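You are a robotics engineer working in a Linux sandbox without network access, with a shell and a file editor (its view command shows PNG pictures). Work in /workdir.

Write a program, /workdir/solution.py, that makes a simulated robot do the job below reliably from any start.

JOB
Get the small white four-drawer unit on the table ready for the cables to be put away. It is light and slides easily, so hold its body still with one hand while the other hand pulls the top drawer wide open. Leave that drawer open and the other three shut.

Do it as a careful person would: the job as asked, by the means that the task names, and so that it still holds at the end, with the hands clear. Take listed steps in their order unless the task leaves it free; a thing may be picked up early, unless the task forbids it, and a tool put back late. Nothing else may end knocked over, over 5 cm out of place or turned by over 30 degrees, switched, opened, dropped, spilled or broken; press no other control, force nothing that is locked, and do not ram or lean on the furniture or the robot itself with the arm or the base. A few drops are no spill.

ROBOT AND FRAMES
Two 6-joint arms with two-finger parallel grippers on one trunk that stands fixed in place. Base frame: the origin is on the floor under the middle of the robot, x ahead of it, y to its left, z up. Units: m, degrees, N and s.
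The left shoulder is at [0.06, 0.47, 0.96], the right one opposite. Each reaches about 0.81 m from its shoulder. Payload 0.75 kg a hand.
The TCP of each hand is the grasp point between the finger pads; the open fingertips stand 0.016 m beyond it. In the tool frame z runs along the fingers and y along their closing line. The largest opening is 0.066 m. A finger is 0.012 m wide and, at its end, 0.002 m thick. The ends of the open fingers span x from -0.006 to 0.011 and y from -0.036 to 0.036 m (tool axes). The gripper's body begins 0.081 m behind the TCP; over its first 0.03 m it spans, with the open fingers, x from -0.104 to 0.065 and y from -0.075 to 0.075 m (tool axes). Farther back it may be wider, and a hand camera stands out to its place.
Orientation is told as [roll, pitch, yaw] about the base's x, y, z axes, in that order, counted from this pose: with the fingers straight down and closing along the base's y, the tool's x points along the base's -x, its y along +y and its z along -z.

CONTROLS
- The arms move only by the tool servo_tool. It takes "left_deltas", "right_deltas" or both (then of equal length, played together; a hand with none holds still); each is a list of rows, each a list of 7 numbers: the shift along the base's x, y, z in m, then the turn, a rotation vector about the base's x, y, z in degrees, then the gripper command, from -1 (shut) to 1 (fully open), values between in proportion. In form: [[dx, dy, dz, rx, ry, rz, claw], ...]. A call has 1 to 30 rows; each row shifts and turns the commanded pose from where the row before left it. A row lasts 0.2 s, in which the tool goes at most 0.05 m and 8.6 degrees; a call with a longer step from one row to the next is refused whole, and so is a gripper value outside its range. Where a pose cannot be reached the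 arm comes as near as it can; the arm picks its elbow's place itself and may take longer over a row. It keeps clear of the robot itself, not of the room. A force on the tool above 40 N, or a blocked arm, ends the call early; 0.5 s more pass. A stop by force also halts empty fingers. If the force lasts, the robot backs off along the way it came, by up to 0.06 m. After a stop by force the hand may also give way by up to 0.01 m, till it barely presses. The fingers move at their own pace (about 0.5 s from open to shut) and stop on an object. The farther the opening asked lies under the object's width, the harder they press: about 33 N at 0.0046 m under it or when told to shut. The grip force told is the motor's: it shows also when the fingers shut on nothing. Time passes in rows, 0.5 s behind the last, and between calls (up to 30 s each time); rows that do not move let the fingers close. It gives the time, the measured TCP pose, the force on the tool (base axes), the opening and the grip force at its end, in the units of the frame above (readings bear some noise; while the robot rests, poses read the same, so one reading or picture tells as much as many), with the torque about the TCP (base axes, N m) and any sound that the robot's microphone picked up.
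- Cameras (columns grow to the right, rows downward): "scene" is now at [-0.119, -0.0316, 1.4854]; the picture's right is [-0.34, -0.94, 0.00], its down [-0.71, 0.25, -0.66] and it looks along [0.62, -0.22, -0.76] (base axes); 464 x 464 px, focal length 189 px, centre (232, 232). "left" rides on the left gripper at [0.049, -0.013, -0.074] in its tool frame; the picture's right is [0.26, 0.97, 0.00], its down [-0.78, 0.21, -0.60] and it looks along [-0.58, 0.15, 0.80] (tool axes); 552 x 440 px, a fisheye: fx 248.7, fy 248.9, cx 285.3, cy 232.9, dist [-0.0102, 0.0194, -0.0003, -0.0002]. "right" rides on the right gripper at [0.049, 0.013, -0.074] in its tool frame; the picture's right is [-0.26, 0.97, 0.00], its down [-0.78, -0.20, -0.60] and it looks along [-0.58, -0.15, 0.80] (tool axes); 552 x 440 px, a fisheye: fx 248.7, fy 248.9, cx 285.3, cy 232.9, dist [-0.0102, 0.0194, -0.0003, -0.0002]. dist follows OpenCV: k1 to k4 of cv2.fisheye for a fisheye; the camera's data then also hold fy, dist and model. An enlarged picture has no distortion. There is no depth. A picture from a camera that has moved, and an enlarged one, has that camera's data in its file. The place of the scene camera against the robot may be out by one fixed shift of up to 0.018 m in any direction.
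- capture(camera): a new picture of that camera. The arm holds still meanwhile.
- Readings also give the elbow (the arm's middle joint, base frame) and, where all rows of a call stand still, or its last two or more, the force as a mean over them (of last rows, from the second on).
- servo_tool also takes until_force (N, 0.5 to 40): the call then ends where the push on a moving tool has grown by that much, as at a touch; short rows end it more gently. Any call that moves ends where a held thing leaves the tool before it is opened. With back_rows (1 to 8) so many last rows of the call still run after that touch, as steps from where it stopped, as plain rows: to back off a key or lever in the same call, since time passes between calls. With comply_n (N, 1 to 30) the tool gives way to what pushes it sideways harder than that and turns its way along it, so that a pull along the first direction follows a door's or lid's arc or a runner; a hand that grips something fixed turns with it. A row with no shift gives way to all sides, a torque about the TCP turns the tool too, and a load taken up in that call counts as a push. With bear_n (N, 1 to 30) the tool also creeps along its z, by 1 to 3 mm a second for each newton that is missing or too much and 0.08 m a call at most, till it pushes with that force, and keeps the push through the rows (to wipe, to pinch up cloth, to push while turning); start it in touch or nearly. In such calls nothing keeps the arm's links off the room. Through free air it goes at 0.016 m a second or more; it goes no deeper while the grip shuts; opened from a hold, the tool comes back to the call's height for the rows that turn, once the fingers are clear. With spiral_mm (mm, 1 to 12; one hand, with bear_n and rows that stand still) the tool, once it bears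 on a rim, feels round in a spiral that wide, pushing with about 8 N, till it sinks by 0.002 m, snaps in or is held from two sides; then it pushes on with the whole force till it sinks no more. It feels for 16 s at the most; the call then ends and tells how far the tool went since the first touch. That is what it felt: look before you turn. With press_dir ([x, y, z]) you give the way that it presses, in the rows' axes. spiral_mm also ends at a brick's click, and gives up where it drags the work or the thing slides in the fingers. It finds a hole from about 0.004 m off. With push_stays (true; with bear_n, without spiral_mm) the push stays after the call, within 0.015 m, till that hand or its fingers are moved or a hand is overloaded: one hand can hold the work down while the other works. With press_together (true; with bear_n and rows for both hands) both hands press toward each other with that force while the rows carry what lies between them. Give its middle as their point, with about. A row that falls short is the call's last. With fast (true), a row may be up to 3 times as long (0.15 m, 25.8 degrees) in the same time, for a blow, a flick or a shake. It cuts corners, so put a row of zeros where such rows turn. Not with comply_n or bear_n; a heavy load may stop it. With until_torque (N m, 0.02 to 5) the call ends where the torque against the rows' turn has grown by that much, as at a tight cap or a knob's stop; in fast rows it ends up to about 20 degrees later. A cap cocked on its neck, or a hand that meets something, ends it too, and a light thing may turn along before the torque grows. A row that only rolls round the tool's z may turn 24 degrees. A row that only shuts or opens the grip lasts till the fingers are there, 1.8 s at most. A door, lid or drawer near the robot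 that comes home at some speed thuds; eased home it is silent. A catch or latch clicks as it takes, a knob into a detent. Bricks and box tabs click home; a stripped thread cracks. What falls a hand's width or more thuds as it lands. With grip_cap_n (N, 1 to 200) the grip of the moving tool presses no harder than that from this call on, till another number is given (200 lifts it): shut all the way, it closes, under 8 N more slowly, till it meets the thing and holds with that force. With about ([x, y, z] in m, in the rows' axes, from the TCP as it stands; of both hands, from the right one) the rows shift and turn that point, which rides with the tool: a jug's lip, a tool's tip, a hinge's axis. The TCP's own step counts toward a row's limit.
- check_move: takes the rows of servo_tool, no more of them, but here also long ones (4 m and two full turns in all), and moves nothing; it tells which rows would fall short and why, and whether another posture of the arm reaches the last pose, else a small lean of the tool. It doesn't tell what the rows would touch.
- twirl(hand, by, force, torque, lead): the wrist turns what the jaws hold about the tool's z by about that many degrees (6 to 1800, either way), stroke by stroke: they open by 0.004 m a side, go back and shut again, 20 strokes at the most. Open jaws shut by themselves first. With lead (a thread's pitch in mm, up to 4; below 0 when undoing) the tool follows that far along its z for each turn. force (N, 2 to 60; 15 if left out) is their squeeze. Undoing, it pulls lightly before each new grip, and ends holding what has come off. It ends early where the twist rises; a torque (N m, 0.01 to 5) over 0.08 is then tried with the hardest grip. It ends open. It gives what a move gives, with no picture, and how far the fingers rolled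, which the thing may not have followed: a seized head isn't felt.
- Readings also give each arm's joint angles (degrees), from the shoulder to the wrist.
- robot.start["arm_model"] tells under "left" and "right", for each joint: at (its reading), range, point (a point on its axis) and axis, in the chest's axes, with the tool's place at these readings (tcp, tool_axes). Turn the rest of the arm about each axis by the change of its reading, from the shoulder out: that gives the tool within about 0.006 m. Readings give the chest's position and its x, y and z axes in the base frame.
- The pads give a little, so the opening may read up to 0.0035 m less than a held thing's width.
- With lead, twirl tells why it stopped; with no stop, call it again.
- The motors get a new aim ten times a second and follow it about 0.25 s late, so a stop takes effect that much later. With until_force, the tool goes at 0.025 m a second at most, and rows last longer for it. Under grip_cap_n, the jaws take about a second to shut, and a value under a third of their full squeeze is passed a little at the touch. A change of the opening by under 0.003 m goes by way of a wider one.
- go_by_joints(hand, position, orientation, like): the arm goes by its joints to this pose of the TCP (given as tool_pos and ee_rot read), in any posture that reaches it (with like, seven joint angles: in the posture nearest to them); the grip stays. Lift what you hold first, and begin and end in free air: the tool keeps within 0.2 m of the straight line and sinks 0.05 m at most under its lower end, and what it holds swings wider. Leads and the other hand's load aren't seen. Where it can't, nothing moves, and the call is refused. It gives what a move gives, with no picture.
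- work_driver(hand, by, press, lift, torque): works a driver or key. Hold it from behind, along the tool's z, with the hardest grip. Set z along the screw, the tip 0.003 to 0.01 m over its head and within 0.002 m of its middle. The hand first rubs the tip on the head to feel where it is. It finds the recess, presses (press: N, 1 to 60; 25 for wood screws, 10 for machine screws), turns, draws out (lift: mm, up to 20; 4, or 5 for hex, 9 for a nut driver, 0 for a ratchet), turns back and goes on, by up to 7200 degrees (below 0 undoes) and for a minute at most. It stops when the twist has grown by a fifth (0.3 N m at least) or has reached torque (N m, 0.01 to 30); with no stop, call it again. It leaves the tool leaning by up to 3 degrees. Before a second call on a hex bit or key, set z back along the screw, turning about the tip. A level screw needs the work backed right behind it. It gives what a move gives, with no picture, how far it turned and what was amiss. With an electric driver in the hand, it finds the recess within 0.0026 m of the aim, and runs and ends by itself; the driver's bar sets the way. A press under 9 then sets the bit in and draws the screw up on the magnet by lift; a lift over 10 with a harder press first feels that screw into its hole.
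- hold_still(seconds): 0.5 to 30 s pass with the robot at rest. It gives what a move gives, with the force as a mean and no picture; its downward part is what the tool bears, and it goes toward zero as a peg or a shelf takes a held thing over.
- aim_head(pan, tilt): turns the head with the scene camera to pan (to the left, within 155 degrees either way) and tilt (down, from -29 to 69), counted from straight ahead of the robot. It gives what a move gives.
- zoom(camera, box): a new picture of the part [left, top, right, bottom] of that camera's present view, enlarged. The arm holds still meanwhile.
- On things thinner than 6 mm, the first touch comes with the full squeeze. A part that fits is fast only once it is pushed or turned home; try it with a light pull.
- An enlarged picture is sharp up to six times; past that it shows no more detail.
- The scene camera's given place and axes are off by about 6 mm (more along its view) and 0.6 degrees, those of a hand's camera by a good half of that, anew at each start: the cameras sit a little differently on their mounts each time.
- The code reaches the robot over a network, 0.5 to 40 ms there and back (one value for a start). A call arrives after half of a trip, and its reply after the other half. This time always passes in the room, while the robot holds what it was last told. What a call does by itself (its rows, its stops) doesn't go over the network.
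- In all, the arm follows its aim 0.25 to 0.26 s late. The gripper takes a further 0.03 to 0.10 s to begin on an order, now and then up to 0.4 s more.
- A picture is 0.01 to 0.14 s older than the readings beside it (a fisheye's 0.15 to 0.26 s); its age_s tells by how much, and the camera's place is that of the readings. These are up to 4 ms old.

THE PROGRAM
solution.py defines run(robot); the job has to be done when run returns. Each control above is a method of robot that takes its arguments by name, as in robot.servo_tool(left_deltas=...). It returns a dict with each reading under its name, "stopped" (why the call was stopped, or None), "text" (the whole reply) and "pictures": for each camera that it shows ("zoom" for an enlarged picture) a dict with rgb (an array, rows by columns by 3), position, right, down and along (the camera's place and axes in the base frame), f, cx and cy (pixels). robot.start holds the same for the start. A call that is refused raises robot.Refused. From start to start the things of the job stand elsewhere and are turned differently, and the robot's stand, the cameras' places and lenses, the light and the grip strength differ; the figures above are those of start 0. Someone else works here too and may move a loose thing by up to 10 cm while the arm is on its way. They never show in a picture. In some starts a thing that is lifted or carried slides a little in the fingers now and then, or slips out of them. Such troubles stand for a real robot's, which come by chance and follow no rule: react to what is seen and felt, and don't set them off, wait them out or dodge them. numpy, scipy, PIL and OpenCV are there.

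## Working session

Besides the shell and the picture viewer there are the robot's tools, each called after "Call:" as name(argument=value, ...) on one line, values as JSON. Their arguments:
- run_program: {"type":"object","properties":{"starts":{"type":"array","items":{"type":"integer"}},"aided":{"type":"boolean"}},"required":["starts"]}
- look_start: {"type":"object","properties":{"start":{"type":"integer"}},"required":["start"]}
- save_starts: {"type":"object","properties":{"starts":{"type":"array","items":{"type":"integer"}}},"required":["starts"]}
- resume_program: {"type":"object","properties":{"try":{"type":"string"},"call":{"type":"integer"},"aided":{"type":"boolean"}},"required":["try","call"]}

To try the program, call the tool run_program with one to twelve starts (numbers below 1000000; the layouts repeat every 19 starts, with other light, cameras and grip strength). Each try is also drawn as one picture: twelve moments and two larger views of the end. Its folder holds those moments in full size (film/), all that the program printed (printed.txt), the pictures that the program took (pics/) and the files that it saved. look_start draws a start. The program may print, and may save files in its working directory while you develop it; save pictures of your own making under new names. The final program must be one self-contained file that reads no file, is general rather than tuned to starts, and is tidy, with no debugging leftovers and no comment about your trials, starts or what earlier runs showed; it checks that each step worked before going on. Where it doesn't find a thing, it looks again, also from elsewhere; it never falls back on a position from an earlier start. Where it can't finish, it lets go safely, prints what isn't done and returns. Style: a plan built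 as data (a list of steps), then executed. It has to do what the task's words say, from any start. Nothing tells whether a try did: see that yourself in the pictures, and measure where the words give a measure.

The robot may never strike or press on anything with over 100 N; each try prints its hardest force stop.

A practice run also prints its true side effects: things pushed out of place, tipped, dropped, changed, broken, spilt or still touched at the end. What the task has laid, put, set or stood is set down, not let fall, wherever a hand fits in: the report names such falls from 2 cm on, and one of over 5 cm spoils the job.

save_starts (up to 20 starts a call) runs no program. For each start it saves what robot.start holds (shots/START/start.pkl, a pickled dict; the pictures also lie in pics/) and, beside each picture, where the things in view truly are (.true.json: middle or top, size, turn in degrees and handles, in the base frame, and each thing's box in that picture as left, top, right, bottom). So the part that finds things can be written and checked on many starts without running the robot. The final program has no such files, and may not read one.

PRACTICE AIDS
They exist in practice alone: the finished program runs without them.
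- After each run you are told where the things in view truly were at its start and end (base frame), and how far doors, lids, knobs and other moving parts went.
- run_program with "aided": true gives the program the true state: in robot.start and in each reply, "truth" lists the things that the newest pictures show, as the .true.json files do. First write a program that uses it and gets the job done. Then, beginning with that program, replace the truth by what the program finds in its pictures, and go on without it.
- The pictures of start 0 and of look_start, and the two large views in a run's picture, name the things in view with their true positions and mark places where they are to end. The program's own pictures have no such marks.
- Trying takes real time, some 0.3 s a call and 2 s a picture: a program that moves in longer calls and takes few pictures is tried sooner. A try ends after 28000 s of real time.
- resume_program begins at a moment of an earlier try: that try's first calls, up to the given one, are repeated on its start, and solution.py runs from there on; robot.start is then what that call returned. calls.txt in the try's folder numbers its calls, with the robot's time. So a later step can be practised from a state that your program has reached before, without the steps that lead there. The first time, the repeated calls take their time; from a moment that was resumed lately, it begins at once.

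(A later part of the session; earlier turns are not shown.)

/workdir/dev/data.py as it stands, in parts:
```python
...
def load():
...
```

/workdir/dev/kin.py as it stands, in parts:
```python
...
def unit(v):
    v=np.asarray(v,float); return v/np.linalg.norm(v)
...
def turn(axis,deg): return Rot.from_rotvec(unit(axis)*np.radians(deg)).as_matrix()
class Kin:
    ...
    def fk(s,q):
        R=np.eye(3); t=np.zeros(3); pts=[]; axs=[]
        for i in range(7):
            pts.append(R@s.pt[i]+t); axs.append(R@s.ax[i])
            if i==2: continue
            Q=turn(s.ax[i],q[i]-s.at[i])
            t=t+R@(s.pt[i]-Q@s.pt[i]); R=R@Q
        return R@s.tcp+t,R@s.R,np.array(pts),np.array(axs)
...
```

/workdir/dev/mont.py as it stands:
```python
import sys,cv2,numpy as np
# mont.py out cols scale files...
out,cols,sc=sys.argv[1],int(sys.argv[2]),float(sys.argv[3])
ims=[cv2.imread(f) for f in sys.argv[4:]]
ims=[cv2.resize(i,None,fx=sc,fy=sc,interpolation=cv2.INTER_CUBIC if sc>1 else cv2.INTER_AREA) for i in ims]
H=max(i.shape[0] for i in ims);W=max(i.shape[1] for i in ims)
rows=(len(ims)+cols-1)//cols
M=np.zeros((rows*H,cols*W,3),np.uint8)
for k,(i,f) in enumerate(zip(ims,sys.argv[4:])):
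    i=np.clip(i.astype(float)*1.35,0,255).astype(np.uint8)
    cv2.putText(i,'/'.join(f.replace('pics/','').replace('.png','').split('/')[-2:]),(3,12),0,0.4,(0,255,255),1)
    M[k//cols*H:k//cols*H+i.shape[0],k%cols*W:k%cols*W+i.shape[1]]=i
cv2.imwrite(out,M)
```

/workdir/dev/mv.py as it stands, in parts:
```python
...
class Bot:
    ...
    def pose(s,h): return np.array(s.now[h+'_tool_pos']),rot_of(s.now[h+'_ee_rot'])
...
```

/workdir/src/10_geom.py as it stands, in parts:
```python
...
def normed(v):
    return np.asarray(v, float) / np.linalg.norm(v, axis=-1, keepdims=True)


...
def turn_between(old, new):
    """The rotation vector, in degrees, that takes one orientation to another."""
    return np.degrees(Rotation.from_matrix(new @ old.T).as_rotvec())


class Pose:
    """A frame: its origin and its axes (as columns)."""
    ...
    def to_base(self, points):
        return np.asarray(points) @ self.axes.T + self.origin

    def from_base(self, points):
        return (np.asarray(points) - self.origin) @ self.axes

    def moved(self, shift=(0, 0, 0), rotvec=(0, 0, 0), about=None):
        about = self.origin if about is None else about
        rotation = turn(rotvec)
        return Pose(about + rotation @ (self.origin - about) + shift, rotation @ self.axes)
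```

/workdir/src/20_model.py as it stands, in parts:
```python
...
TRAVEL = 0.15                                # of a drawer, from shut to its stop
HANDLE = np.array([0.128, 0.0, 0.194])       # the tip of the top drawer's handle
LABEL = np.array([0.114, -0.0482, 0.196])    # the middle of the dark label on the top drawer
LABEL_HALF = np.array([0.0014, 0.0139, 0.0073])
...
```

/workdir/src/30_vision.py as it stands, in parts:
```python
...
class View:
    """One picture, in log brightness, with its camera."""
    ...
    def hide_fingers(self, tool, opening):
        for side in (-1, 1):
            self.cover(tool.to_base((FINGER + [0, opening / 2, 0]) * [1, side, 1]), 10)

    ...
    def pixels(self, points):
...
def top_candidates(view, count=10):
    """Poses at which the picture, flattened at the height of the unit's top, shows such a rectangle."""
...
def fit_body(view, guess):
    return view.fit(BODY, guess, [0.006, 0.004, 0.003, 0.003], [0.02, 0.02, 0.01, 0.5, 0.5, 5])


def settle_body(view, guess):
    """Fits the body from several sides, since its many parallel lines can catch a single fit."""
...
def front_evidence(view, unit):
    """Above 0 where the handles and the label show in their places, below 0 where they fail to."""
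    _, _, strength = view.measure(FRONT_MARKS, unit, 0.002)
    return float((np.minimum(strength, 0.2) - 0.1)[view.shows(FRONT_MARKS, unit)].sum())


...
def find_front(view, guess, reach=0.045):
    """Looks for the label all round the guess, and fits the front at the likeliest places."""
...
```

```bash
cd /workdir && cat > src/40_plan.py <<'EOF'


# ---------------------------------------------------------------- choosing hands and postures

HANDS = ("left", "right")
GRIP_DEPTH = 0.011       # how far the fingertips reach over the handle's tip
FINGERTIP = 0.016        # beyond the TCP
STAND_OFF = 0.09         # of the pulling hand from the handle, for its first look
BACK_OFF = 0.05          # of the pulling hand from the open drawer
SAFE_Z = 1.14            # a hand at this height passes over the unit, however it is turned
MAST = np.array([-0.12, 0.0])


class ArmModel:
    """The joint angles that give a tool pose, with the elbow up."""

    def __init__(self, start, hand):
        model = start["arm_model"][hand]
        points = np.array(model["point"])
        upper, fore = points[3] - points[1], points[5] - points[3]
        self.shoulder = points[1] + start["chest position"]
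        self.upper, self.fore = np.linalg.norm(upper), np.linalg.norm(fore)
        self.hand = np.linalg.norm(model["tcp"] - points[5])
        self.kink = model["at"][3] - np.degrees(np.arccos(normed(upper) @ normed(fore)))
        self.sense = np.sign(model["axis"][0][2])
        self.low, self.high = np.array(model["range"]).T

    def wrist(self, pose):
        return pose.to_base([0, 0, -self.hand])

    def joints(self, pose, flipped):
        """None if the pose is out of reach. `flipped` picks one of the wrist's two postures."""
        x, y, z = self.wrist(pose) - self.shoulder
        span = np.linalg.norm([x, y, z])
        if not 0.12 < span < self.upper + self.fore - 0.008:
            return None
        azimuth, lean = np.degrees([np.arctan2(y, x), np.arctan2(np.hypot(x, y), z)])
        inner = [np.degrees(np.arccos((a * a + span * span - b * b) / (2 * a * span)))
                 for a, b in ((self.upper, self.fore), (self.fore, self.upper))]
        shoulder, fore = lean - inner[0] - self.kink, lean + inner[1]
        rest = (turn(UP * azimuth) @ turn([0, fore, 0])).T @ pose.axes
        roll, pitch, spin = np.degrees([np.arctan2(rest[1, 2], rest[0, 2]), np.arccos(np.clip(rest[2, 2], -1, 1)),
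                                        np.arctan2(rest[2, 1], -rest[2, 0])])
        if flipped:
            roll, pitch, spin = roll % 360 - 180, -pitch, spin % 360 - 180
        return np.array([self.sense * azimuth, shoulder, 0, fore - shoulder, self.sense * roll, pitch, self.sense * spin])

    def strain(self, poses, flipped):
        """How awkward it is to pass through these poses in one posture: 0 is easy, infinity impossible."""
        path = [self.joints(pose, flipped) for pose in poses]
        if any(q is None for q in path) or np.abs(np.diff(path, axis=0)).max(initial=0) > 90:
            return np.inf
        path, wrists = np.array(path), np.array([self.wrist(pose) for pose in poses])
        spans = np.linalg.norm(wrists - self.shoulder, axis=1)
        room = np.array([np.minimum(path - self.low, self.high - path)[:, self.high > self.low].min() / 20,
                         (np.abs(path[:, 5]).min() - 5) / 20,
                         (self.upper + self.fore - spans.max()) / 0.06,
                         (spans.min() - 0.12) / 0.1,
                         (np.linalg.norm(wrists[:, :2] - MAST, axis=1).min() - 0.16) / 0.1])
        return np.inf if room.min() < 0.1 else (np.maximum(1 - room, 0) ** 2).sum()


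class Pull:
    """A way to pull: the hand pinches the handle from above and below, `swing` degrees round from straight ahead."""

    def __init__(self, hand, swing, roll, flipped):
        self.hand, self.swing, self.roll, self.flipped = hand, swing, roll, flipped

    def grip(self, unit, back=0.0, out=0.0):
        """The tool's pose on the handle, or `back` from it along the fingers, with the drawer `out` by that much."""
        along = turn(UP * self.swing) @ [-1, 0, 0]
        axes = np.column_stack([np.cross(self.roll * UP, along), self.roll * UP, along])
        tip = HANDLE + [out - HANDLE_RADIUS, 0, 0] - along * (HANDLE_RADIUS - GRIP_DEPTH)
        return Pose(unit.to_base(tip - along * (FINGERTIP + back)), unit.axes @ axes)

    def viewpoint(self, unit):
        return self.grip(unit, STAND_OFF).moved(-0.015 * unit.axes[:, 1])

    def path(self, unit):
        look, end = self.viewpoint(unit), self.grip(unit, BACK_OFF, TRAVEL)
        return ([lifted(look), look] + [self.grip(unit, 0, out) for out in np.linspace(0, TRAVEL, 4)] + [end, lifted(end)])


class Hold:
    """A way to hold: the shut fingertips press on the top at `spot`, leaning `lean` degrees from the shoulder."""

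    flipped = False

    def __init__(self, hand, shoulder, spot, lean):
        self.hand, self.shoulder, self.spot, self.lean = hand, shoulder, spot, lean

    def touch(self, unit, above=0.0):
        tip = unit.to_base([*self.spot, TRAY_Z + above])
        azimuth = np.degrees(np.arctan2(*(tip - self.shoulder)[1::-1]))
        axes = turn(UP * azimuth) @ turn([0, -self.lean, 0]) @ FINGERS_DOWN
        return Pose(tip - FINGERTIP * axes[:, 2], axes)

    def path(self, unit):
        return [self.touch(unit, above) for above in (HOVER, 0.0, -0.02)]


def lifted(pose):
    return pose.moved(UP * (SAFE_Z - pose.origin[2]))


def best_pull(model, hand, unit):
    ways = [Pull(hand, swing, roll, flipped)
            for swing in range(-60, 61, 5) for roll in (-1, 1) for flipped in (False, True)]
    costs = [model.strain(way.path(unit), way.flipped) + (way.swing / 45) ** 2 + 0.1 * (way.swing * way.roll < 0)
             for way in ways]
    return min(costs), ways[int(np.argmin(costs))]


def best_hold(model, hand, unit):
    ways = [Hold(hand, model.shoulder, (x, y), lean)
            for x in (-0.06, -0.04, -0.02, 0, 0.03, 0.06) for y in (-0.03, 0, 0.03) for lean in range(0, 61, 10)]
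    costs = [model.strain(way.path(unit), way.flipped) + (way.lean / 60) ** 2
             + np.sum(((np.add(way.spot, [0.02, 0])) / [0.1, 0.06]) ** 2) for way in ways]
    return min(costs), ways[int(np.argmin(costs))]


def best_ways(models, unit):
    """The easiest pair of a pull and a hold, or None if the arms can't do both."""
    pairs = []
    for puller, holder in (HANDS, HANDS[::-1]):
        pull_cost, pull = best_pull(models[puller], puller, unit)
        hold_cost, hold = best_hold(models[holder], holder, unit)
        pairs.append((pull_cost + hold_cost, pull, hold))
    cost, pull, hold = min(pairs, key=lambda pair: pair[0])
    return (pull, hold) if cost < np.inf else None
EOF
python3 - <<'EOF'
p='/workdir/src/20_model.py'; s=open(p).read()
s=s.replace('''LABEL = np''','''HANDLE_RADIUS = 0.021                        # seen from above, the handle is half a disc
TRAY_Z = 0.222                               # the top, inside its rim
LABEL = np''',1)
open(p,'w').write(s)
p='/workdir/src/40_plan.py'; s=open(p).read()
s=s.replace('''SAFE_Z = ''','''HOVER = 0.07             # of the holding hand over the top
SAFE_Z = ''',1)
open(p,'w').write(s)
EOF
cat > dev/tp.py <<'EOF'
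import sys,time,pickle; sys.path.insert(0,'dev')
for f in ['10_geom','20_model','30_vision','40_plan']: exec(open(f'src/{f}.py').read())
import kin
np.set_printoptions(precision=0,suppress=True,linewidth=200)
L=[(.348,-.06,-75),(.409,.028,-87),(.499,.042,161),(.491,.012,166),(.459,-.013,-51),(.629,.032,-125),(.369,.09,-43),(.453,.012,73),(.435,.033,82),(.574,.029,-67),(.343,-.08,78),(.464,.004,159),(.335,.005,76),(.413,-.065,-121),(.541,.004,86),(.569,-.001,157),(.404,.057,179),(.406,-.16,105),(.529,.028,177)]
st=pickle.load(open('shots/0/start.pkl','rb')); M={h:ArmModel(st,h) for h in HANDS}
if __name__=='__main__':
  for i,(x,y,d) in enumerate(L):
    u=Pose([x,y,.75],turn(UP*d)); t=time.time(); w=best_ways(M,u); t=time.time()-t
    wb=best_ways(M,u.moved(rotvec=UP*180))
    if not w: print(i,'none'); continue
    p,h=w; m=M[p.hand]; P=p.path(u); q=m.joints(P[2],p.flipped)
    a,R,_,_=kin.Kin(st,p.hand).fk(q); assert np.abs(a-P[2].origin).max()<.002 and np.abs(R-P[2].axes).max()<.01
    print(i,p.hand,p.swing,p.roll,p.flipped,'%.2f'%m.strain(P,p.flipped),m.joints(P[0],p.flipped),q,m.joints(P[-2],p.flipped),'| hold',h.spot,h.lean,'%.2f'%M[h.hand].strain(h.path(u),False),'back ok' if wb else '','%.1f'%t)
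EOF
python3 dev/tp.py
```

```text
0 right -10 -1 False 0.04 [ -2.  -1.   0. 115.  87.  96. 156.] [ 14.  27.   0. 122.  97.  85. 121.] [-17.  32.   0. 110.  73. 103. 126.] | hold (-0.02, 0) 30 0.00 back ok 0.6
1 right 0 1 False 0.00 [ 12.   5.   0. 107.  93.  82. -22.] [ 24.  33.   0. 108. 107.  77. -53.] [ -5.  31.   0. 114.  83.  95. -55.] | hold (-0.02, 0) 20 0.01 back ok 0.6
2 left -5 -1 False 0.00 [  78.  -14.    0.  129. -107.   58. -150.] [  66.   25.    0.  125. -134.   69. -111.] [ 104.   17.    0.  145. -100.   87. -108.] | hold (0, 0) 50 0.02  0.6
3 left -15 -1 False 0.04 [  78.  -12.    0.  126. -110.   54. -149.] [  68.   27.    0.  121. -136.   66. -111.] [ 103.   20.    0.  138. -105.   84. -111.] | hold (0, 0) 40 0.10  0.6
4 right -45 -1 True 0.10 [  7.  16.   0.  92. -86. -78. -18.] [ 19.  42.   0.  90. -73. -72. -45.] [ -2.  52.   0.  68. -88. -86. -31.] | hold (-0.04, 0) 30 0.00 back ok 0.5
5 right 0 -1 False 0.00 [ 28.   3.   0. 109. 127.  35. 138.] [ 31.  38.   0.  97. 148.  50. 111.] [ 14.  20.   0. 138. 137.  73. 105.] | hold (-0.02, -0.03) 50 0.12  0.6
6 right -45 -1 True 0.01 [ 22.  15.   0.  93. -83. -71. -19.] [ 34.  43.   0.  88. -68. -67. -45.] [ 12.  50.   0.  74. -84. -82. -34.] | hold (-0.02, 0) 10 0.00 back ok 0.5
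7 left 10 -1 False 0.00 [  6.  26.   0.  76.  90.  91. -12.] [ 16.  42.   0.  89.  96.  83. -42.] [ -7.  48.   0.  78.  82. 101. -36.] | hold (-0.04, 0) 30 0.00 back ok 0.4
8 left 0 -1 False 0.02 [  3.  20.   0.  85.  89.  95. -16.] [ 14.  37.   0.  99.  95.  86. -47.] [-11.  40.   0.  93.  76. 104. -45.] | hold (-0.04, 0) 30 0.02 back ok 0.4
9 right -40 -1 True 0.17 [ 12.  22.   0.  82. -82. -62. -16.] [ 21.  51.   0.  72. -68. -59. -39.] [ -0.  53.   0.  68. -81. -75. -31.] | hold (-0.04, 0) 40 0.06 back ok 0.4
10 left 0 -1 False 0.00 [ 20.  13.   0.  96.  93.  83. -19.] [ 33.  35.   0. 104. 106.  77. -51.] [  4.  32.   0. 110.  84.  95. -53.] | hold (-0.02, 0) 0 0.01 back ok 0.5
11 left -10 -1 False 0.00 [  81.  -15.    0.  129. -109.   54. -149.] [  70.   25.    0.  125. -137.   68. -110.] [ 107.   17.    0.  144. -103.   86. -108.] | hold (-0.02, 0) 40 0.00  0.7
12 left 5 1 False 0.02 [  8.   6.   0. 106.  90.  91. 158.] [ 22.  29.   0. 117. 101.  83. 123.] [ -8.  31.   0. 112.  76. 100. 125.] | hold (-0.04, 0) 10 0.04 back ok 0.5
13 right 20 1 False 0.15 [  3. -21.   0. 134.  96.  77. -25.] [ 20.  20.   0. 138. 119.  79. -71.] [-27.  13.   0. 155.  74.  93. -79.] | hold (-0.02, 0) 40 0.01 back ok 0.5
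14 left 0 -1 False 0.04 [ 5. 37.  0. 58. 90. 89. -5.] [ 15.  50.   0.  72.  96.  81. -33.] [ -7.  50.   0.  72.  84.  99. -33.] | hold (-0.04, 0) 40 0.09 back ok 0.3
15 left 0 -1 False 0.00 [  67.   -3.    0.  117. -113.   49. -147.] [  59.   33.    0.  109. -137.   60. -115.] [  86.   19.    0.  140. -115.   81. -109.] | hold (0, 0) 50 0.18  0.4
16 left -35 -1 False 0.24 [  95.  -23.    0.  137. -103.   62. -153.] [  79.   21.    0.  135. -134.   73. -107.] [ 119.   21.    0.  136.  -96.   87. -113.] | hold (0, 0) 40 0.00  0.4
17 left 0 -1 False 0.00 [ 41.  -0.   0. 114. 121.  41. -38.] [ 50.  33.   0. 108. 149.  55. -71.] [ 29.  17.   0. 145. 133.  78. -77.] | hold (-0.02, 0) 0 0.00 back ok 0.4
18 left -25 -1 False 0.11 [  73.   -9.    0.  123. -113.   50. -147.] [  64.   29.    0.  116. -139.   63. -112.] [  96.   23.    0.  132. -110.   81. -114.] | hold (0, 0) 50 0.09  0.3
```

```bash
cd /workdir && python3 - <<'EOF'
p='/workdir/src/40_plan.py'; s=open(p).read()
s=s.replace('''STAND_OFF = 0.09         # of the pulling hand from the handle, for its first look''','''STAND_OFF = 0.13         # of the pulling hand from the handle, for its first look''')
s=s.replace('''        return self.grip(unit, STAND_OFF).moved(-0.015 * unit.axes[:, 1])''','''        return self.grip(unit, out=STAND_OFF)''')
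s=s.replace('''            for swing in range(-60, 61, 5) for roll in (-1, 1) for flipped in (False, True)]
    costs = [model.strain(way.path(unit), way.flipped) + (way.swing / 45) ** 2 + 0.1 * (way.swing * way.roll < 0)
             for way in ways]''','''            for swing in range(-60, 61, 5) for roll in (-1, 1) for flipped in (False, True) if swing * roll >= 0]
    costs = [model.strain(way.path(unit), way.flipped) + (way.swing / 45) ** 2 for way in ways]''')
s=s.replace('''for lean in range(0, 61, 10)]''','''for lean in (0, 15, 30, 40, 48)]''').replace('(way.lean / 60) ** 2','(way.lean / 48) ** 4')
s=s.replace("for above in (HOVER, 0.0, -0.02)]","for above in (HOVER, 0.0)]")
open(p,'w').write(s)
EOF
python3 dev/tp.py
cat > src/00_head.py <<'EOF'
"""Holds the small drawer unit down with one hand and pulls its top drawer wide open with the other.

The scene camera finds the unit, the pulling hand's camera finds the top drawer's front, and the
job is carried out as the list of steps in PLAN.
"""
EOF
cat > src/50_move.py <<'EOF'


# ---------------------------------------------------------------- moving

FULL_OPENING = 0.066


class Setback(Exception):
    """A step didn't work."""


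class Rig:
    """The robot with its latest readings."""

    def __init__(self, robot):
        self.robot, self.now = robot, robot.start
        self.models = {hand: ArmModel(robot.start, hand) for hand in HANDS}
        self.opening = {hand: FULL_OPENING for hand in HANDS}

    def call(self, control, **arguments):
        try:
            reply = getattr(self.robot, control)(**arguments)
        except self.robot.Refused as refusal:
            raise Setback(f"{control} was refused: {refusal}") from None
        self.now = {**self.now, **reply}
        return reply

    def tool(self, hand):
        axes = Rotation.from_euler("xyz", self.now[f"{hand}_ee_rot"], degrees=True).as_matrix() @ FINGERS_DOWN
        return Pose(self.now[f"{hand}_tool_pos"], axes)

    def width(self, hand):
        return self.now[f"{hand}_grip_width"]

    def play(self, hand, steps, **options):
        """Runs rows of a shift and a turn, with the hand's present opening."""
        claw = 2 * self.opening[hand] / FULL_OPENING - 1
        rows = [[*map(float, step), claw] for step in steps]
        for first in range(0, len(rows), 30):
            reply = self.call("servo_tool", **{f"{hand}_deltas": rows[first:first + 30]}, **options)
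            if reply["stopped"]:
                raise Setback(f"the {hand} hand was stopped: {reply['stopped']}")

    def set_opening(self, hand, opening):
        self.opening[hand] = opening
        self.play(hand, np.zeros((4, 6)))

    def error(self, hand, target):
        tool = self.tool(hand)
        return np.r_[target.origin - tool.origin, turn_between(tool.axes, target.axes)]

    def move(self, hand, target, pace=0.025, within=0.03):
        """Goes straight to the target, and makes up for the joints' lag till the tool is `within` that of it."""
        for _ in range(8):
            error = self.error(hand, target)
            count = int(max(np.linalg.norm(error[:3]) / pace, np.linalg.norm(error[3:]) / 6)) + 1
            self.play(hand, [error / count] * count)
            miss = np.linalg.norm(self.error(hand, target)[:3])
            if miss < within:
                return
        if miss > within + 0.01:
            raise Setback(f"the {hand} hand stays {miss:.3f} m short of its aim")

    def swing_to(self, hand, target, flipped):
        """Goes by the joints, through free air, into the posture that was planned for the target."""
        joints = self.models[hand].joints(target, flipped)
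        orientation = Rotation.from_matrix(target.axes @ FINGERS_DOWN).as_euler("xyz", degrees=True)
        reply = self.call("go_by_joints", hand=hand, position=target.origin.tolist(),
                          orientation=orientation.tolist(), like=joints.tolist())
        if reply["stopped"] or np.linalg.norm(self.error(hand, target)[:3]) > 0.04:
            raise Setback(f"the {hand} hand didn't get to its place: {reply['stopped']}")

    def hand_view(self, hand):
        view = View(self.call("capture", camera=hand)["pictures"][hand])
        view.hide_fingers(self.tool(hand), self.width(hand))
        return view

    def scene_view(self, point, half_angle):
        """An enlarged picture round a point, from the head as it stands."""
        whole = View(self.call("capture", camera="scene")["pictures"]["scene"])
        half, size = half_angle * whole.picture["f"], np.array(whole.grey.shape[::-1])
        middle = np.clip(whole.pixels(np.asarray(point)), half, size - half)
        box = np.round(np.r_[middle - half, middle + half]).astype(int).tolist()
        return View(self.call("zoom", camera="scene", box=box)["pictures"]["zoom"])
EOF
cat > src/60_job.py <<'EOF'


# ---------------------------------------------------------------- the job

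def parking_pose(hand):
    return Pose([0.30, 0.45 if hand == "left" else -0.45, SAFE_Z], FINGERS_DOWN)


def heading(unit):
    return np.degrees(np.arctan2(unit.axes[1, 0], unit.axes[0, 0]))


def upright(unit):
    """The unit standing level on the table, with its top where this pose has it."""
    return Pose([*unit.to_base(UP * HEIGHT)[:2], TABLE_Z], turn(UP * heading(unit)))


def run(robot):
    np.set_printoptions(precision=3, suppress=True, linewidth=200)
    rig = Rig(robot)
    for hand in HANDS:
        rig.move(hand, parking_pose(hand), 0.04)
    rig.call("aim_head", pan=0, tilt=47)
    view = rig.scene_view([0.47, 0, 0.87], 0.48)
    unit, share = max((fit_body(view, c) for c in top_candidates(view)), key=lambda f: f[1])
    middle = unit.to_base(UP * HEIGHT / 2)
    view = rig.scene_view(middle, 0.21 / np.linalg.norm(middle - view.camera.origin))
    unit, share = settle_body(view, unit)
    ends = [unit, unit.moved(rotvec=unit.axes[:, 2] * 180)]
    ends.sort(key=lambda u: -front_evidence(view, u))
    for end in ends:
        unit = upright(end)
        ways = best_ways(rig.models, unit)
        if ways:
            break
    pull, hold = ways
    print("unit", unit.origin, "%.1f" % heading(unit), "%.2f" % share, pull.hand, pull.swing, pull.roll, hold.spot, hold.lean)
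    rig.swing_to(pull.hand, lifted(pull.viewpoint(unit)), pull.flipped)
    rig.move(pull.hand, pull.viewpoint(unit), within=0.01)

    def look(guess, reach):
        view = rig.hand_view(pull.hand)
        seen, share = find_front(view, guess, reach)
        print("seen", rig.tool(pull.hand).from_base(seen.to_base(HANDLE)) * 1000, seen.to_base(HANDLE), turn_between(unit.axes, seen.axes).round(1), "%.2f" % share)
        return seen
    seen = look(unit, 0.045)
    unit = unit.moved((seen.to_base(HANDLE) - unit.to_base(HANDLE)) * [1, 1, 0])
    rig.opening[hold.hand] = 0
    rig.move(hold.hand, hold.touch(unit, HOVER))
    rig.move(hold.hand, hold.touch(unit, 0.025), within=0.01)
    rig.play(hold.hand, np.zeros((15, 6)), bear_n=12, push_stays=True, press_dir=[0, 0, -1])
    print("held", rig.tool(hold.hand).origin - hold.touch(unit).origin, rig.now[hold.hand + "_force"], rig.now["text"][:300])
    seen = look(seen, 0.012)
    rig.opening[pull.hand] = 0.032
    for back in (0.06, 0.03, 0.0):
        rig.move(pull.hand, pull.grip(seen, back).moved(-0.003 * UP), 0.01, 0.002)
        seen = look(seen, 0.012)
    rig.set_opening(pull.hand, 0)
    print("grip", rig.width(pull.hand), rig.now[pull.hand + "_force"])
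    look(seen, 0.012)
    start = rig.tool(pull.hand)
    for k in range(5):
        rig.play(pull.hand, [np.r_[unit.axes[:, 0] * 0.0048, 0, 0, 0]] * 6)
        print("pull", (rig.tool(pull.hand).origin - start.origin) @ unit.axes, rig.width(pull.hand), rig.now[pull.hand + "_force"] @ unit.axes, rig.now[hold.hand + "_force"])
    rig.hand_view(pull.hand)
    rig.set_opening(pull.hand, 0.032)
    tool = rig.tool(pull.hand)
    rig.move(pull.hand, tool.moved(-BACK_OFF * tool.axes[:, 2]), 0.01)
    rig.hand_view(pull.hand)
    rig.move(hold.hand, hold.touch(unit, HOVER), 0.015)
    rig.move(pull.hand, lifted(rig.tool(pull.hand)))
    rig.move(hold.hand, parking_pose(hold.hand), 0.04)
    rig.swing_to(pull.hand, parking_pose(pull.hand), False)
    rig.scene_view(unit.to_base([0.07, 0, 0.12]), 0.35)
EOF
cat > build.sh <<'EOF'
cd /workdir && cat src/[0-9]*.py > solution.py && python3 -m py_compile solution.py && rm -rf __pycache__
EOF
sh build.sh
```

```text
0 right -10 -1 False 0.04 [ -7.   6.   0. 105.  86. 101. 158.] [ 14.  27.   0. 122.  97.  85. 121.] [-17.  32.   0. 110.  73. 103. 126.] | hold (-0.02, 0) 30 0.00 back ok 0.3
1 right 0 1 False 0.00 [  6.   7.   0. 105.  91.  88. -22.] [ 24.  33.   0. 108. 107.  77. -53.] [ -5.  31.   0. 114.  83.  95. -55.] | hold (-0.04, 0) 15 0.03 back ok 0.3
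2 left -5 -1 False 0.00 [  88.  -14.    0.  128. -101.   67. -153.] [  66.   25.    0.  125. -134.   69. -111.] [ 104.   17.    0.  145. -100.   87. -108.] | hold (0, 0.03) 40 0.10  0.4
3 left -15 -1 False 0.04 [  89.   -8.    0.  122. -103.   63. -152.] [  68.   27.    0.  121. -136.   66. -111.] [ 103.   20.    0.  138. -105.   84. -111.] | hold (0, 0) 40 0.10  0.3
4 right -45 -1 True 0.10 [  5.  37.   0.  58. -89. -79.  -5.] [ 19.  42.   0.  90. -73. -72. -45.] [ -2.  52.   0.  68. -88. -86. -31.] | hold (-0.04, 0) 30 0.00 back ok 0.3
5 right 0 -1 False 0.00 [ 22.  -1.   0. 115. 122.  40. 141.] [ 31.  38.   0.  97. 148.  50. 111.] [ 14.  20.   0. 138. 137.  73. 105.] | hold (-0.02, -0.03) 48 0.21  0.3
6 right -45 -1 True 0.01 [ 19.  35.   0.  61. -88. -73.  -6.] [ 34.  43.   0.  88. -68. -67. -45.] [ 12.  50.   0.  74. -84. -82. -34.] | hold (-0.02, 0) 15 0.00 back ok 0.3
7 left 25 1 True 0.06 [  1.  17.   0.  90. -87. -81. -18.] [ 19.  35.   0. 105. -69. -73. -53.] [ -8.  37.   0. 100. -90. -90. -47.] | hold (-0.04, 0) 30 0.00 back ok 0.3
8 left 0 -1 False 0.02 [ -3.  19.   0.  88.  87. 100. -17.] [ 14.  37.   0.  99.  95.  86. -47.] [-11.  40.   0.  93.  76. 104. -45.] | hold (-0.04, 0) 30 0.02 back ok 0.3
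9 right -45 -1 True 0.05 [  8.  37.   0.  58. -87. -60.  -5.] [ 22.  48.   0.  77. -61. -55. -44.] [  1.  48.   0.  76. -77. -71. -37.] | hold (-0.04, 0) 40 0.06 back ok 0.2
10 left 0 -1 False 0.00 [ 14.  10.   0. 101.  91.  88. -21.] [ 33.  35.   0. 104. 106.  77. -51.] [  4.  32.   0. 110.  84.  95. -53.] | hold (-0.02, 0) 0 0.01 back ok 0.3
11 left -10 -1 False 0.00 [  92.  -13.    0.  127. -103.   64. -152.] [  70.   25.    0.  125. -137.   68. -110.] [ 107.   17.    0.  144. -103.   86. -108.] | hold (0, 0.03) 30 0.03  0.3
12 left 5 1 False 0.02 [  2.   6.   0. 106.  87.  97. 158.] [ 22.  29.   0. 117. 101.  83. 123.] [ -8.  31.   0. 112.  76. 100. 125.] | hold (-0.02, 0) 15 0.03 back ok 0.3
13 right 20 1 False 0.15 [ -6. -28.   0. 140.  92.  85. -22.] [ 20.  20.   0. 138. 119.  79. -71.] [-27.  13.   0. 155.  74.  93. -79.] | hold (-0.04, -0.03) 30 0.04 back ok 0.3
14 left 0 -1 False 0.01 [ 0. 34.  0. 64. 90. 93. -7.] [ 15.  50.   0.  72.  96.  81. -33.] [ -7.  50.   0.  72.  84.  99. -33.] | hold (-0.04, 0) 40 0.09 back ok 0.3
15 left 0 -1 False 0.00 [  74.   -6.    0.  120. -109.   55. -150.] [  59.   33.    0.  109. -137.   60. -115.] [  86.   19.    0.  140. -115.   81. -109.] | hold (0, 0.03) 40 0.35  0.3
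16 left -35 -1 False 0.23 [ 105.   -9.    0.  123.  -99.   71. -154.] [  79.   21.    0.  135. -134.   73. -107.] [ 119.   21.    0.  136.  -96.   87. -113.] | hold (0, 0) 40 0.00  0.3
17 left 0 -1 False 0.00 [ 39.  -8.   0. 122. 120.  43. -38.] [ 50.  33.   0. 108. 149.  55. -71.] [ 29.  17.   0. 145. 133.  78. -77.] | hold (-0.02, 0) 0 0.00 back ok 0.3
18 left -25 -1 False 0.11 [  84.   -2.    0.  116. -105.   59. -152.] [  64.   29.    0.  116. -139.   63. -112.] [  96.   23.    0.  132. -110.   81. -114.] | hold (0.03, 0.03) 40 0.06  0.3
```

Call:
run_program(starts=[1])

```text
start 1: the program ran to its end; ended at 66 s after 50 calls; force stops 0; side effects: none; picture: runs/008_start1/film.png
truly, at the start (base frame, m): mini drawer unit middle [0.409, 0.028, 0.864], turned 3.0 degrees; top mini drawer middle [0.41, 0.009, 0.927], slid to 0.0 (shut 0.0, open 0.15); second mini drawer middle [0.41, 0.009, 0.874], slid to 0.0 (shut 0.0, open 0.15); third mini drawer middle [0.41, 0.009, 0.822], slid to 0.0 (shut 0.0, open 0.15); bottom mini drawer middle [0.41, 0.009, 0.769], slid to 0.0 (shut 0.0, open 0.15)
truly, at the end (base frame, m): mini drawer unit middle [0.412, 0.03, 0.864], turned 4.0 degrees; top mini drawer middle [0.424, -0.125, 0.927], slid to 0.1366 (shut 0.0, open 0.15)
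truly, parts that move: top mini drawer slides from 0 (shut) to 150 (open) mm: 0 at the start, 0 to 136.6 on the way, 136.6 at the end; second mini drawer slides from 0 (shut) to 150 (open) mm: 0 at the start, 0 to 0 on the way, 0 at the end; third mini drawer slides from 0 (shut) to 150 (open) mm: 0 at the start, 0 to 0.2 on the way, 0 at the end; bottom mini drawer slides from 0 (shut) to 150 (open) mm: 0 at the start, 0 to 0.3 on the way, 0 at the end
unit [0.403 0.014 0.75 ] -86.9 0.87 right 0 1 (-0.04, 0) 15
seen [ -0.605  -3.336 157.59 ] [ 0.411 -0.093  0.944] [-2.1  1.2 -0.7] 0.92
held [ 0.001 -0.004  0.008] [6.4, -9.1, 19.5] clock: 27.2
left_tool_pos: [0.4007, 0.0735, 0.9958]
left_ee_rot: [-0.2, -17.1, -49.4]
left_force: [6.4, -9.1, 19.5]
left_mean force: [5.46, -7.23, 15.79]
left_still pressing with: 12
left_ft_torque: [0.48, 0.31, 0.01]
left_grip_width: 0.0
left_finger_force: 24.0
left_joint angles: [49.2, 21.6, 0.0, 
seen [ -3.957   8.898 154.584] [ 0.413 -0.096  0.954] [-2.2  1.  -0.9] 0.94
seen [ 1.163 -1.823 63.13 ] [ 0.413 -0.098  0.951] [-1.   1.  -2.6] 0.92
seen [-0.12   1.249 35.581] [ 0.414 -0.097  0.949] [-0.2  1.3 -2.3] 0.92
seen [-11.274   8.368   3.19 ] [ 0.42  -0.097  0.95 ] [ 0.6  0.9 -1.4] 0.91
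grip 0.0118 [-0.6, -0.3, -0.6]
seen [-8.792  1.352  6.636] [ 0.42  -0.095  0.949] [ 2.   1.4 -0.1] 0.90
pull [ 0.026  0.001 -0.001] 0.0102 [-5.7  11.42 -5.3 ] [1.2, 0.9, 17.0]
pull [ 0.055  0.002 -0.001] 0.0101 [-5.679 11.819 -3.7  ] [3.9, -2.4, 19.2]
pull [ 0.085  0.002 -0.001] 0.0101 [-4.217 12.943 -6.1  ] [1.9, -1.0, 19.0]
pull [ 0.113  0.003 -0.001] 0.01 [-3.108 13.084 -4.7  ] [4.7, -4.0, 21.1]
pull [ 0.142  0.003 -0.   ] 0.01 [-2.246 12.337 -4.2  ] [4.4, -3.4, 20.4]
```

View /workdir/runs/008_start1/film.png

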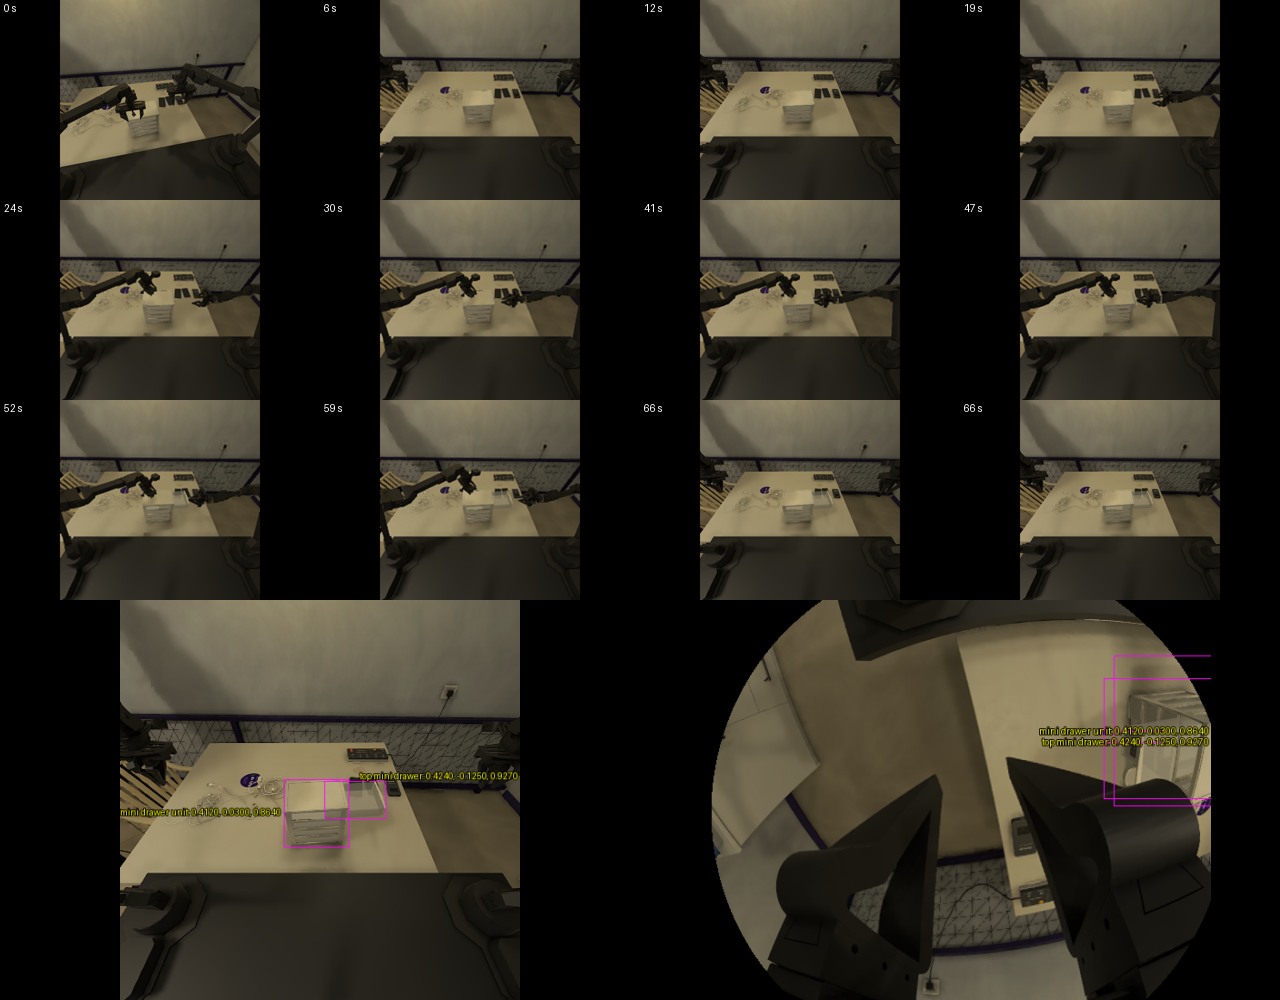

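```bash
cd /workdir && cat runs/008_start1/calls.txt | cut -c1-150; ls runs/008_start1/pics/*.png; python3 dev/mont.py dev/m2.png 4 0.9 $(ls runs/008_start1/pics/*_right.png | tail -n +2) $(ls runs/008_start1/pics/*_zoom.png | tail -1)
```

```text
1 2.6 s servo_tool
2 4.5 s servo_tool
3 5.6 s aim_head
4 5.6 s capture
5 5.7 s zoom
6 12.4 s capture
7 12.4 s zoom
8 16.4 s go_by_joints
9 18.5 s servo_tool
10 18.5 s capture
11 22.8 s servo_tool
12 23.7 s servo_tool
13 27.2 s servo_tool
14 27.2 s capture
15 30.0 s servo_tool
16 31.0 s servo_tool
17 31.8 s servo_tool
18 32.6 s servo_tool
19 33.3 s servo_tool
20 33.3 s capture
21 34.8 s servo_tool
22 35.7 s servo_tool
23 36.4 s servo_tool
24 36.4 s capture
25 38.1 s servo_tool
26 38.8 s servo_tool
27 39.5 s servo_tool
28 40.2 s servo_tool
29 40.9 s servo_tool
30 41.7 s servo_tool
31 42.4 s servo_tool
32 43.1 s servo_tool
33 43.1 s capture
34 44.9 s servo_tool
35 44.9 s capture
36 47.1 s servo_tool
37 48.8 s servo_tool
38 50.5 s servo_tool
39 52.2 s servo_tool
40 53.9 s servo_tool
41 53.9 s capture
42 55.5 s servo_tool
43 57.2 s servo_tool
44 57.2 s capture
45 58.7 s servo_tool
46 60.9 s servo_tool
47 63.4 s servo_tool
48 65.8 s go_by_joints
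49 65.8 s capture
50 65.9 s zoom
runs/008_start1/pics/000_left.png
runs/008_start1/pics/000_right.png
runs/008_start1/pics/000_scene.png
runs/008_start1/pics/005_scene.png
runs/008_start1/pics/006_zoom.png
runs/008_start1/pics/007_scene.png
runs/008_start1/pics/008_zoom.png
runs/008_start1/pics/012_right.png
runs/008_start1/pics/017_right.png
runs/008_start1/pics/024_right.png
runs/008_start1/pics/029_right.png
runs/008_start1/pics/039_right.png
runs/008_start1/pics/041_right.png
runs/008_start1/pics/049_right.png
runs/008_start1/pics/052_right.png
runs/008_start1/pics/059_scene.png
runs/008_start1/pics/060_zoom.png
```

View /workdir/dev/m2.png

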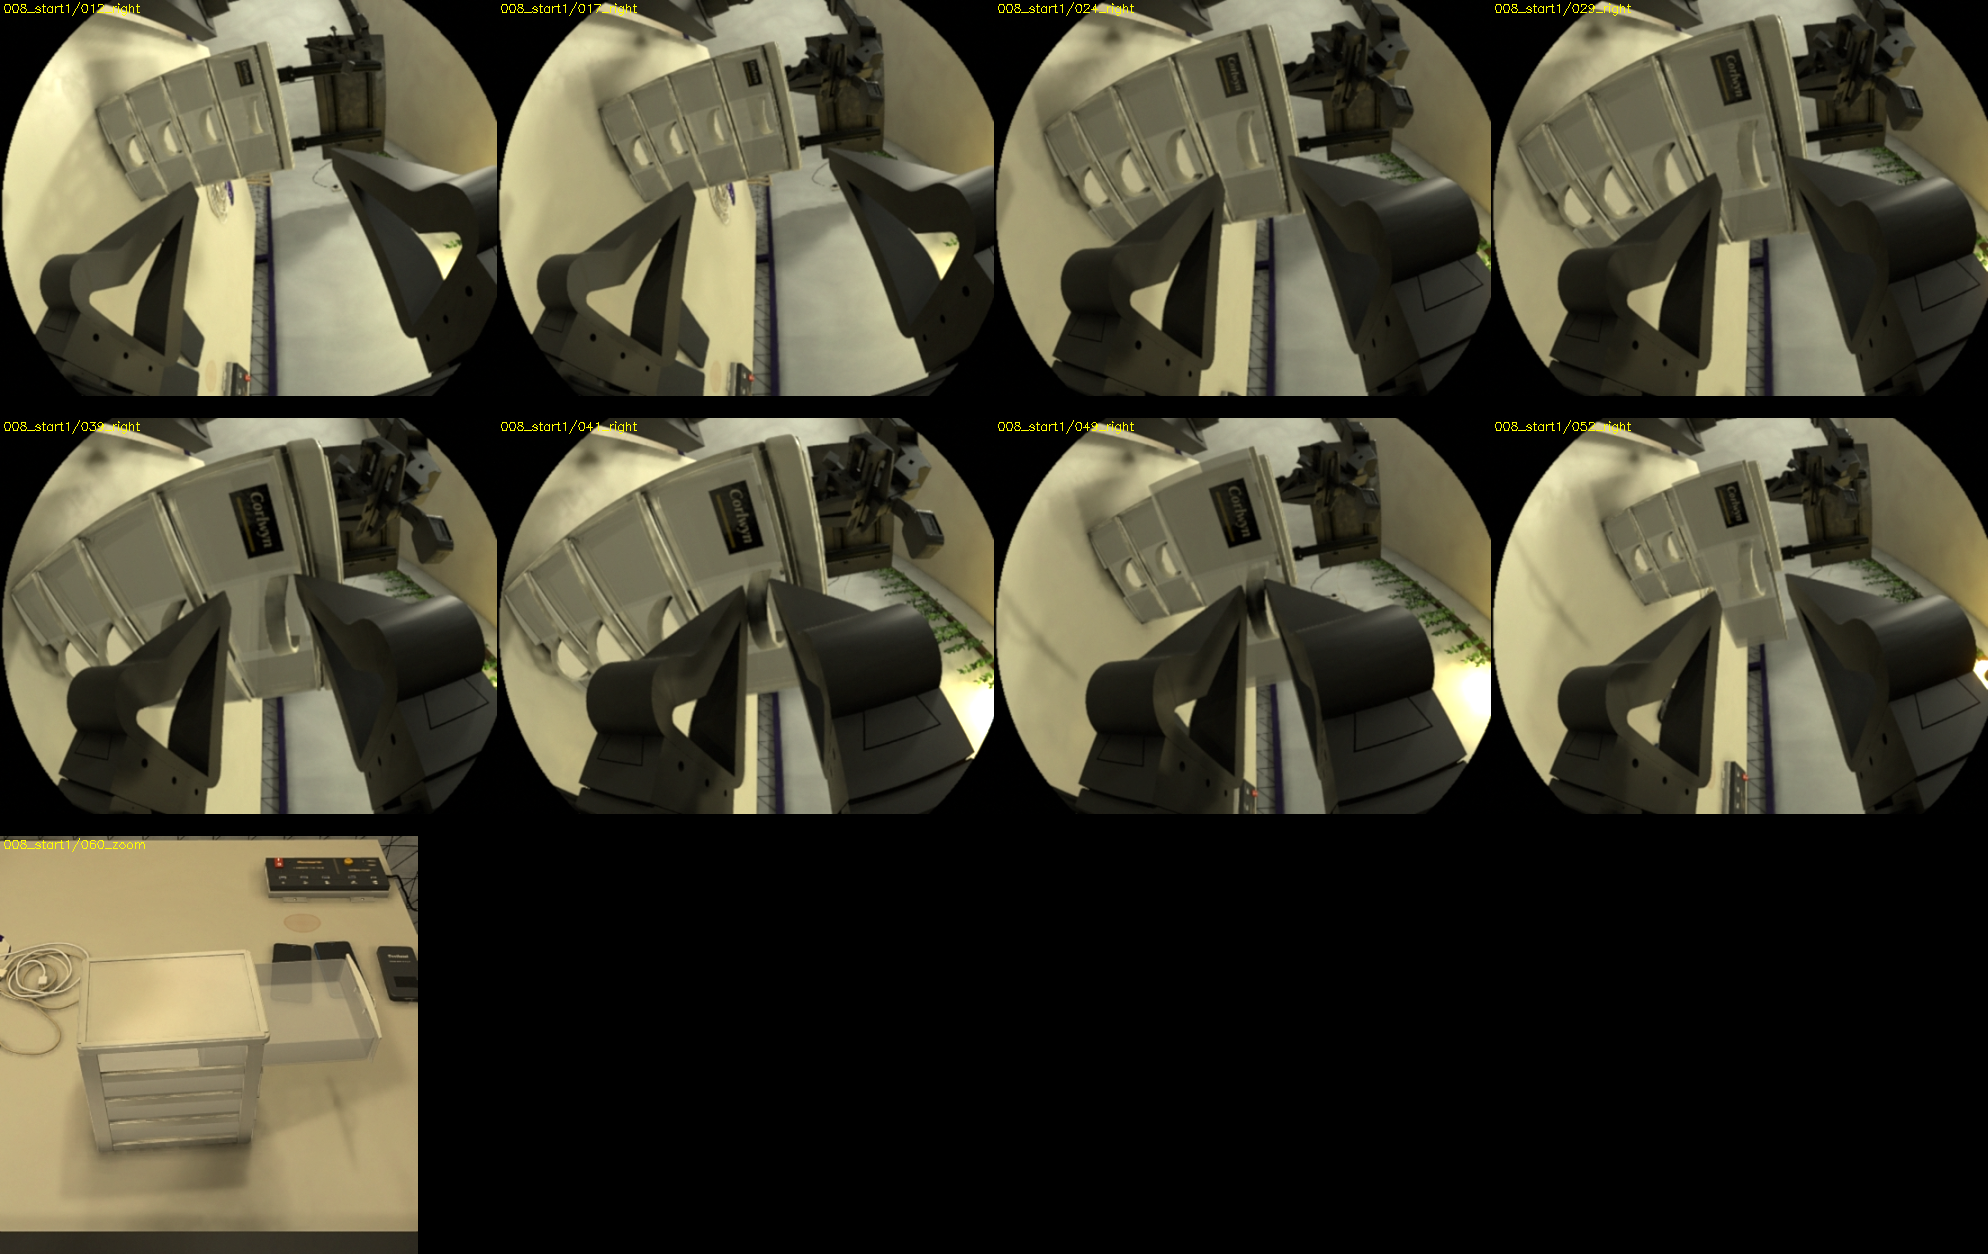

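```bash
cd /workdir && cat > dev/debug_tail.py <<'EOF'


_run = run


def run(robot):
    import pickle
    log = []

    class Spy:
        start, Refused = robot.start, robot.Refused

        def __getattr__(self, name):
            def call(**kw):
                reply = getattr(robot, name)(**kw)
                log.append((name, kw, {k: v for k, v in reply.items() if k not in ("pictures",)}))
                return reply
            return call
    try:
        _run(Spy())
    finally:
        pickle.dump(log, open("log.pkl", "wb"))
EOF
cat > build.sh <<'EOF'
cd /workdir && cat src/[0-9]*.py $([ "$1" = debug ] && echo dev/debug_tail.py) > solution.py && python3 -m py_compile solution.py && rm -rf __pycache__
EOF
cat > dev/lg.py <<'EOF'
import sys,pickle,glob,numpy as np
np.set_printoptions(precision=1,suppress=True,linewidth=220)
f=glob.glob(f'/workdir/runs/{sys.argv[1]}/**/log.pkl',recursive=True)[0]
log=pickle.load(open(f,'rb')); a=int(sys.argv[2]) if len(sys.argv)>2 else 0; b=int(sys.argv[3]) if len(sys.argv)>3 else 999
last={}
for i,(n,kw,r) in enumerate(log,1):
    hs=[h for h in ('left','right') if h+'_deltas' in kw or kw.get('hand')==h]
    if a<=i<=b:
        if not hs: print(i,n)
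        for h in hs:
            d=np.sum(kw[h+'_deltas'],0) if h+'_deltas' in kw else np.zeros(7)
            p=np.array(r[h+'_tool_pos']); q=np.array(r[h+'_joint angles'])[[0,1,3,4,5,6]]
            lp,lq=last.get(h,(p,q))
            print(i,n[:5],h[0],'cmd',d[:3]*1e3,d[3:6],'got',(p-lp)*1e3,'dq',q-lq,'F',r[h+'_force'],'w',r[h+'_grip_width'],r['stopped'] or '')
    for h in ('left','right'):
        if h+'_tool_pos' in r: last[h]=(np.array(r[h+'_tool_pos']),np.array(r[h+'_joint angles'])[[0,1,3,4,5,6]])
EOF
python3 - <<'EOF'
p='/workdir/src/50_move.py'; s=open(p).read()
s=s.replace('''    def hand_view(self, hand):
''','''    def hand_view(self, hand):
        self.call("hold_still", seconds=0.5)
''')
open(p,'w').write(s)
EOF
sh build.sh debug
```

```text
(no output)
```

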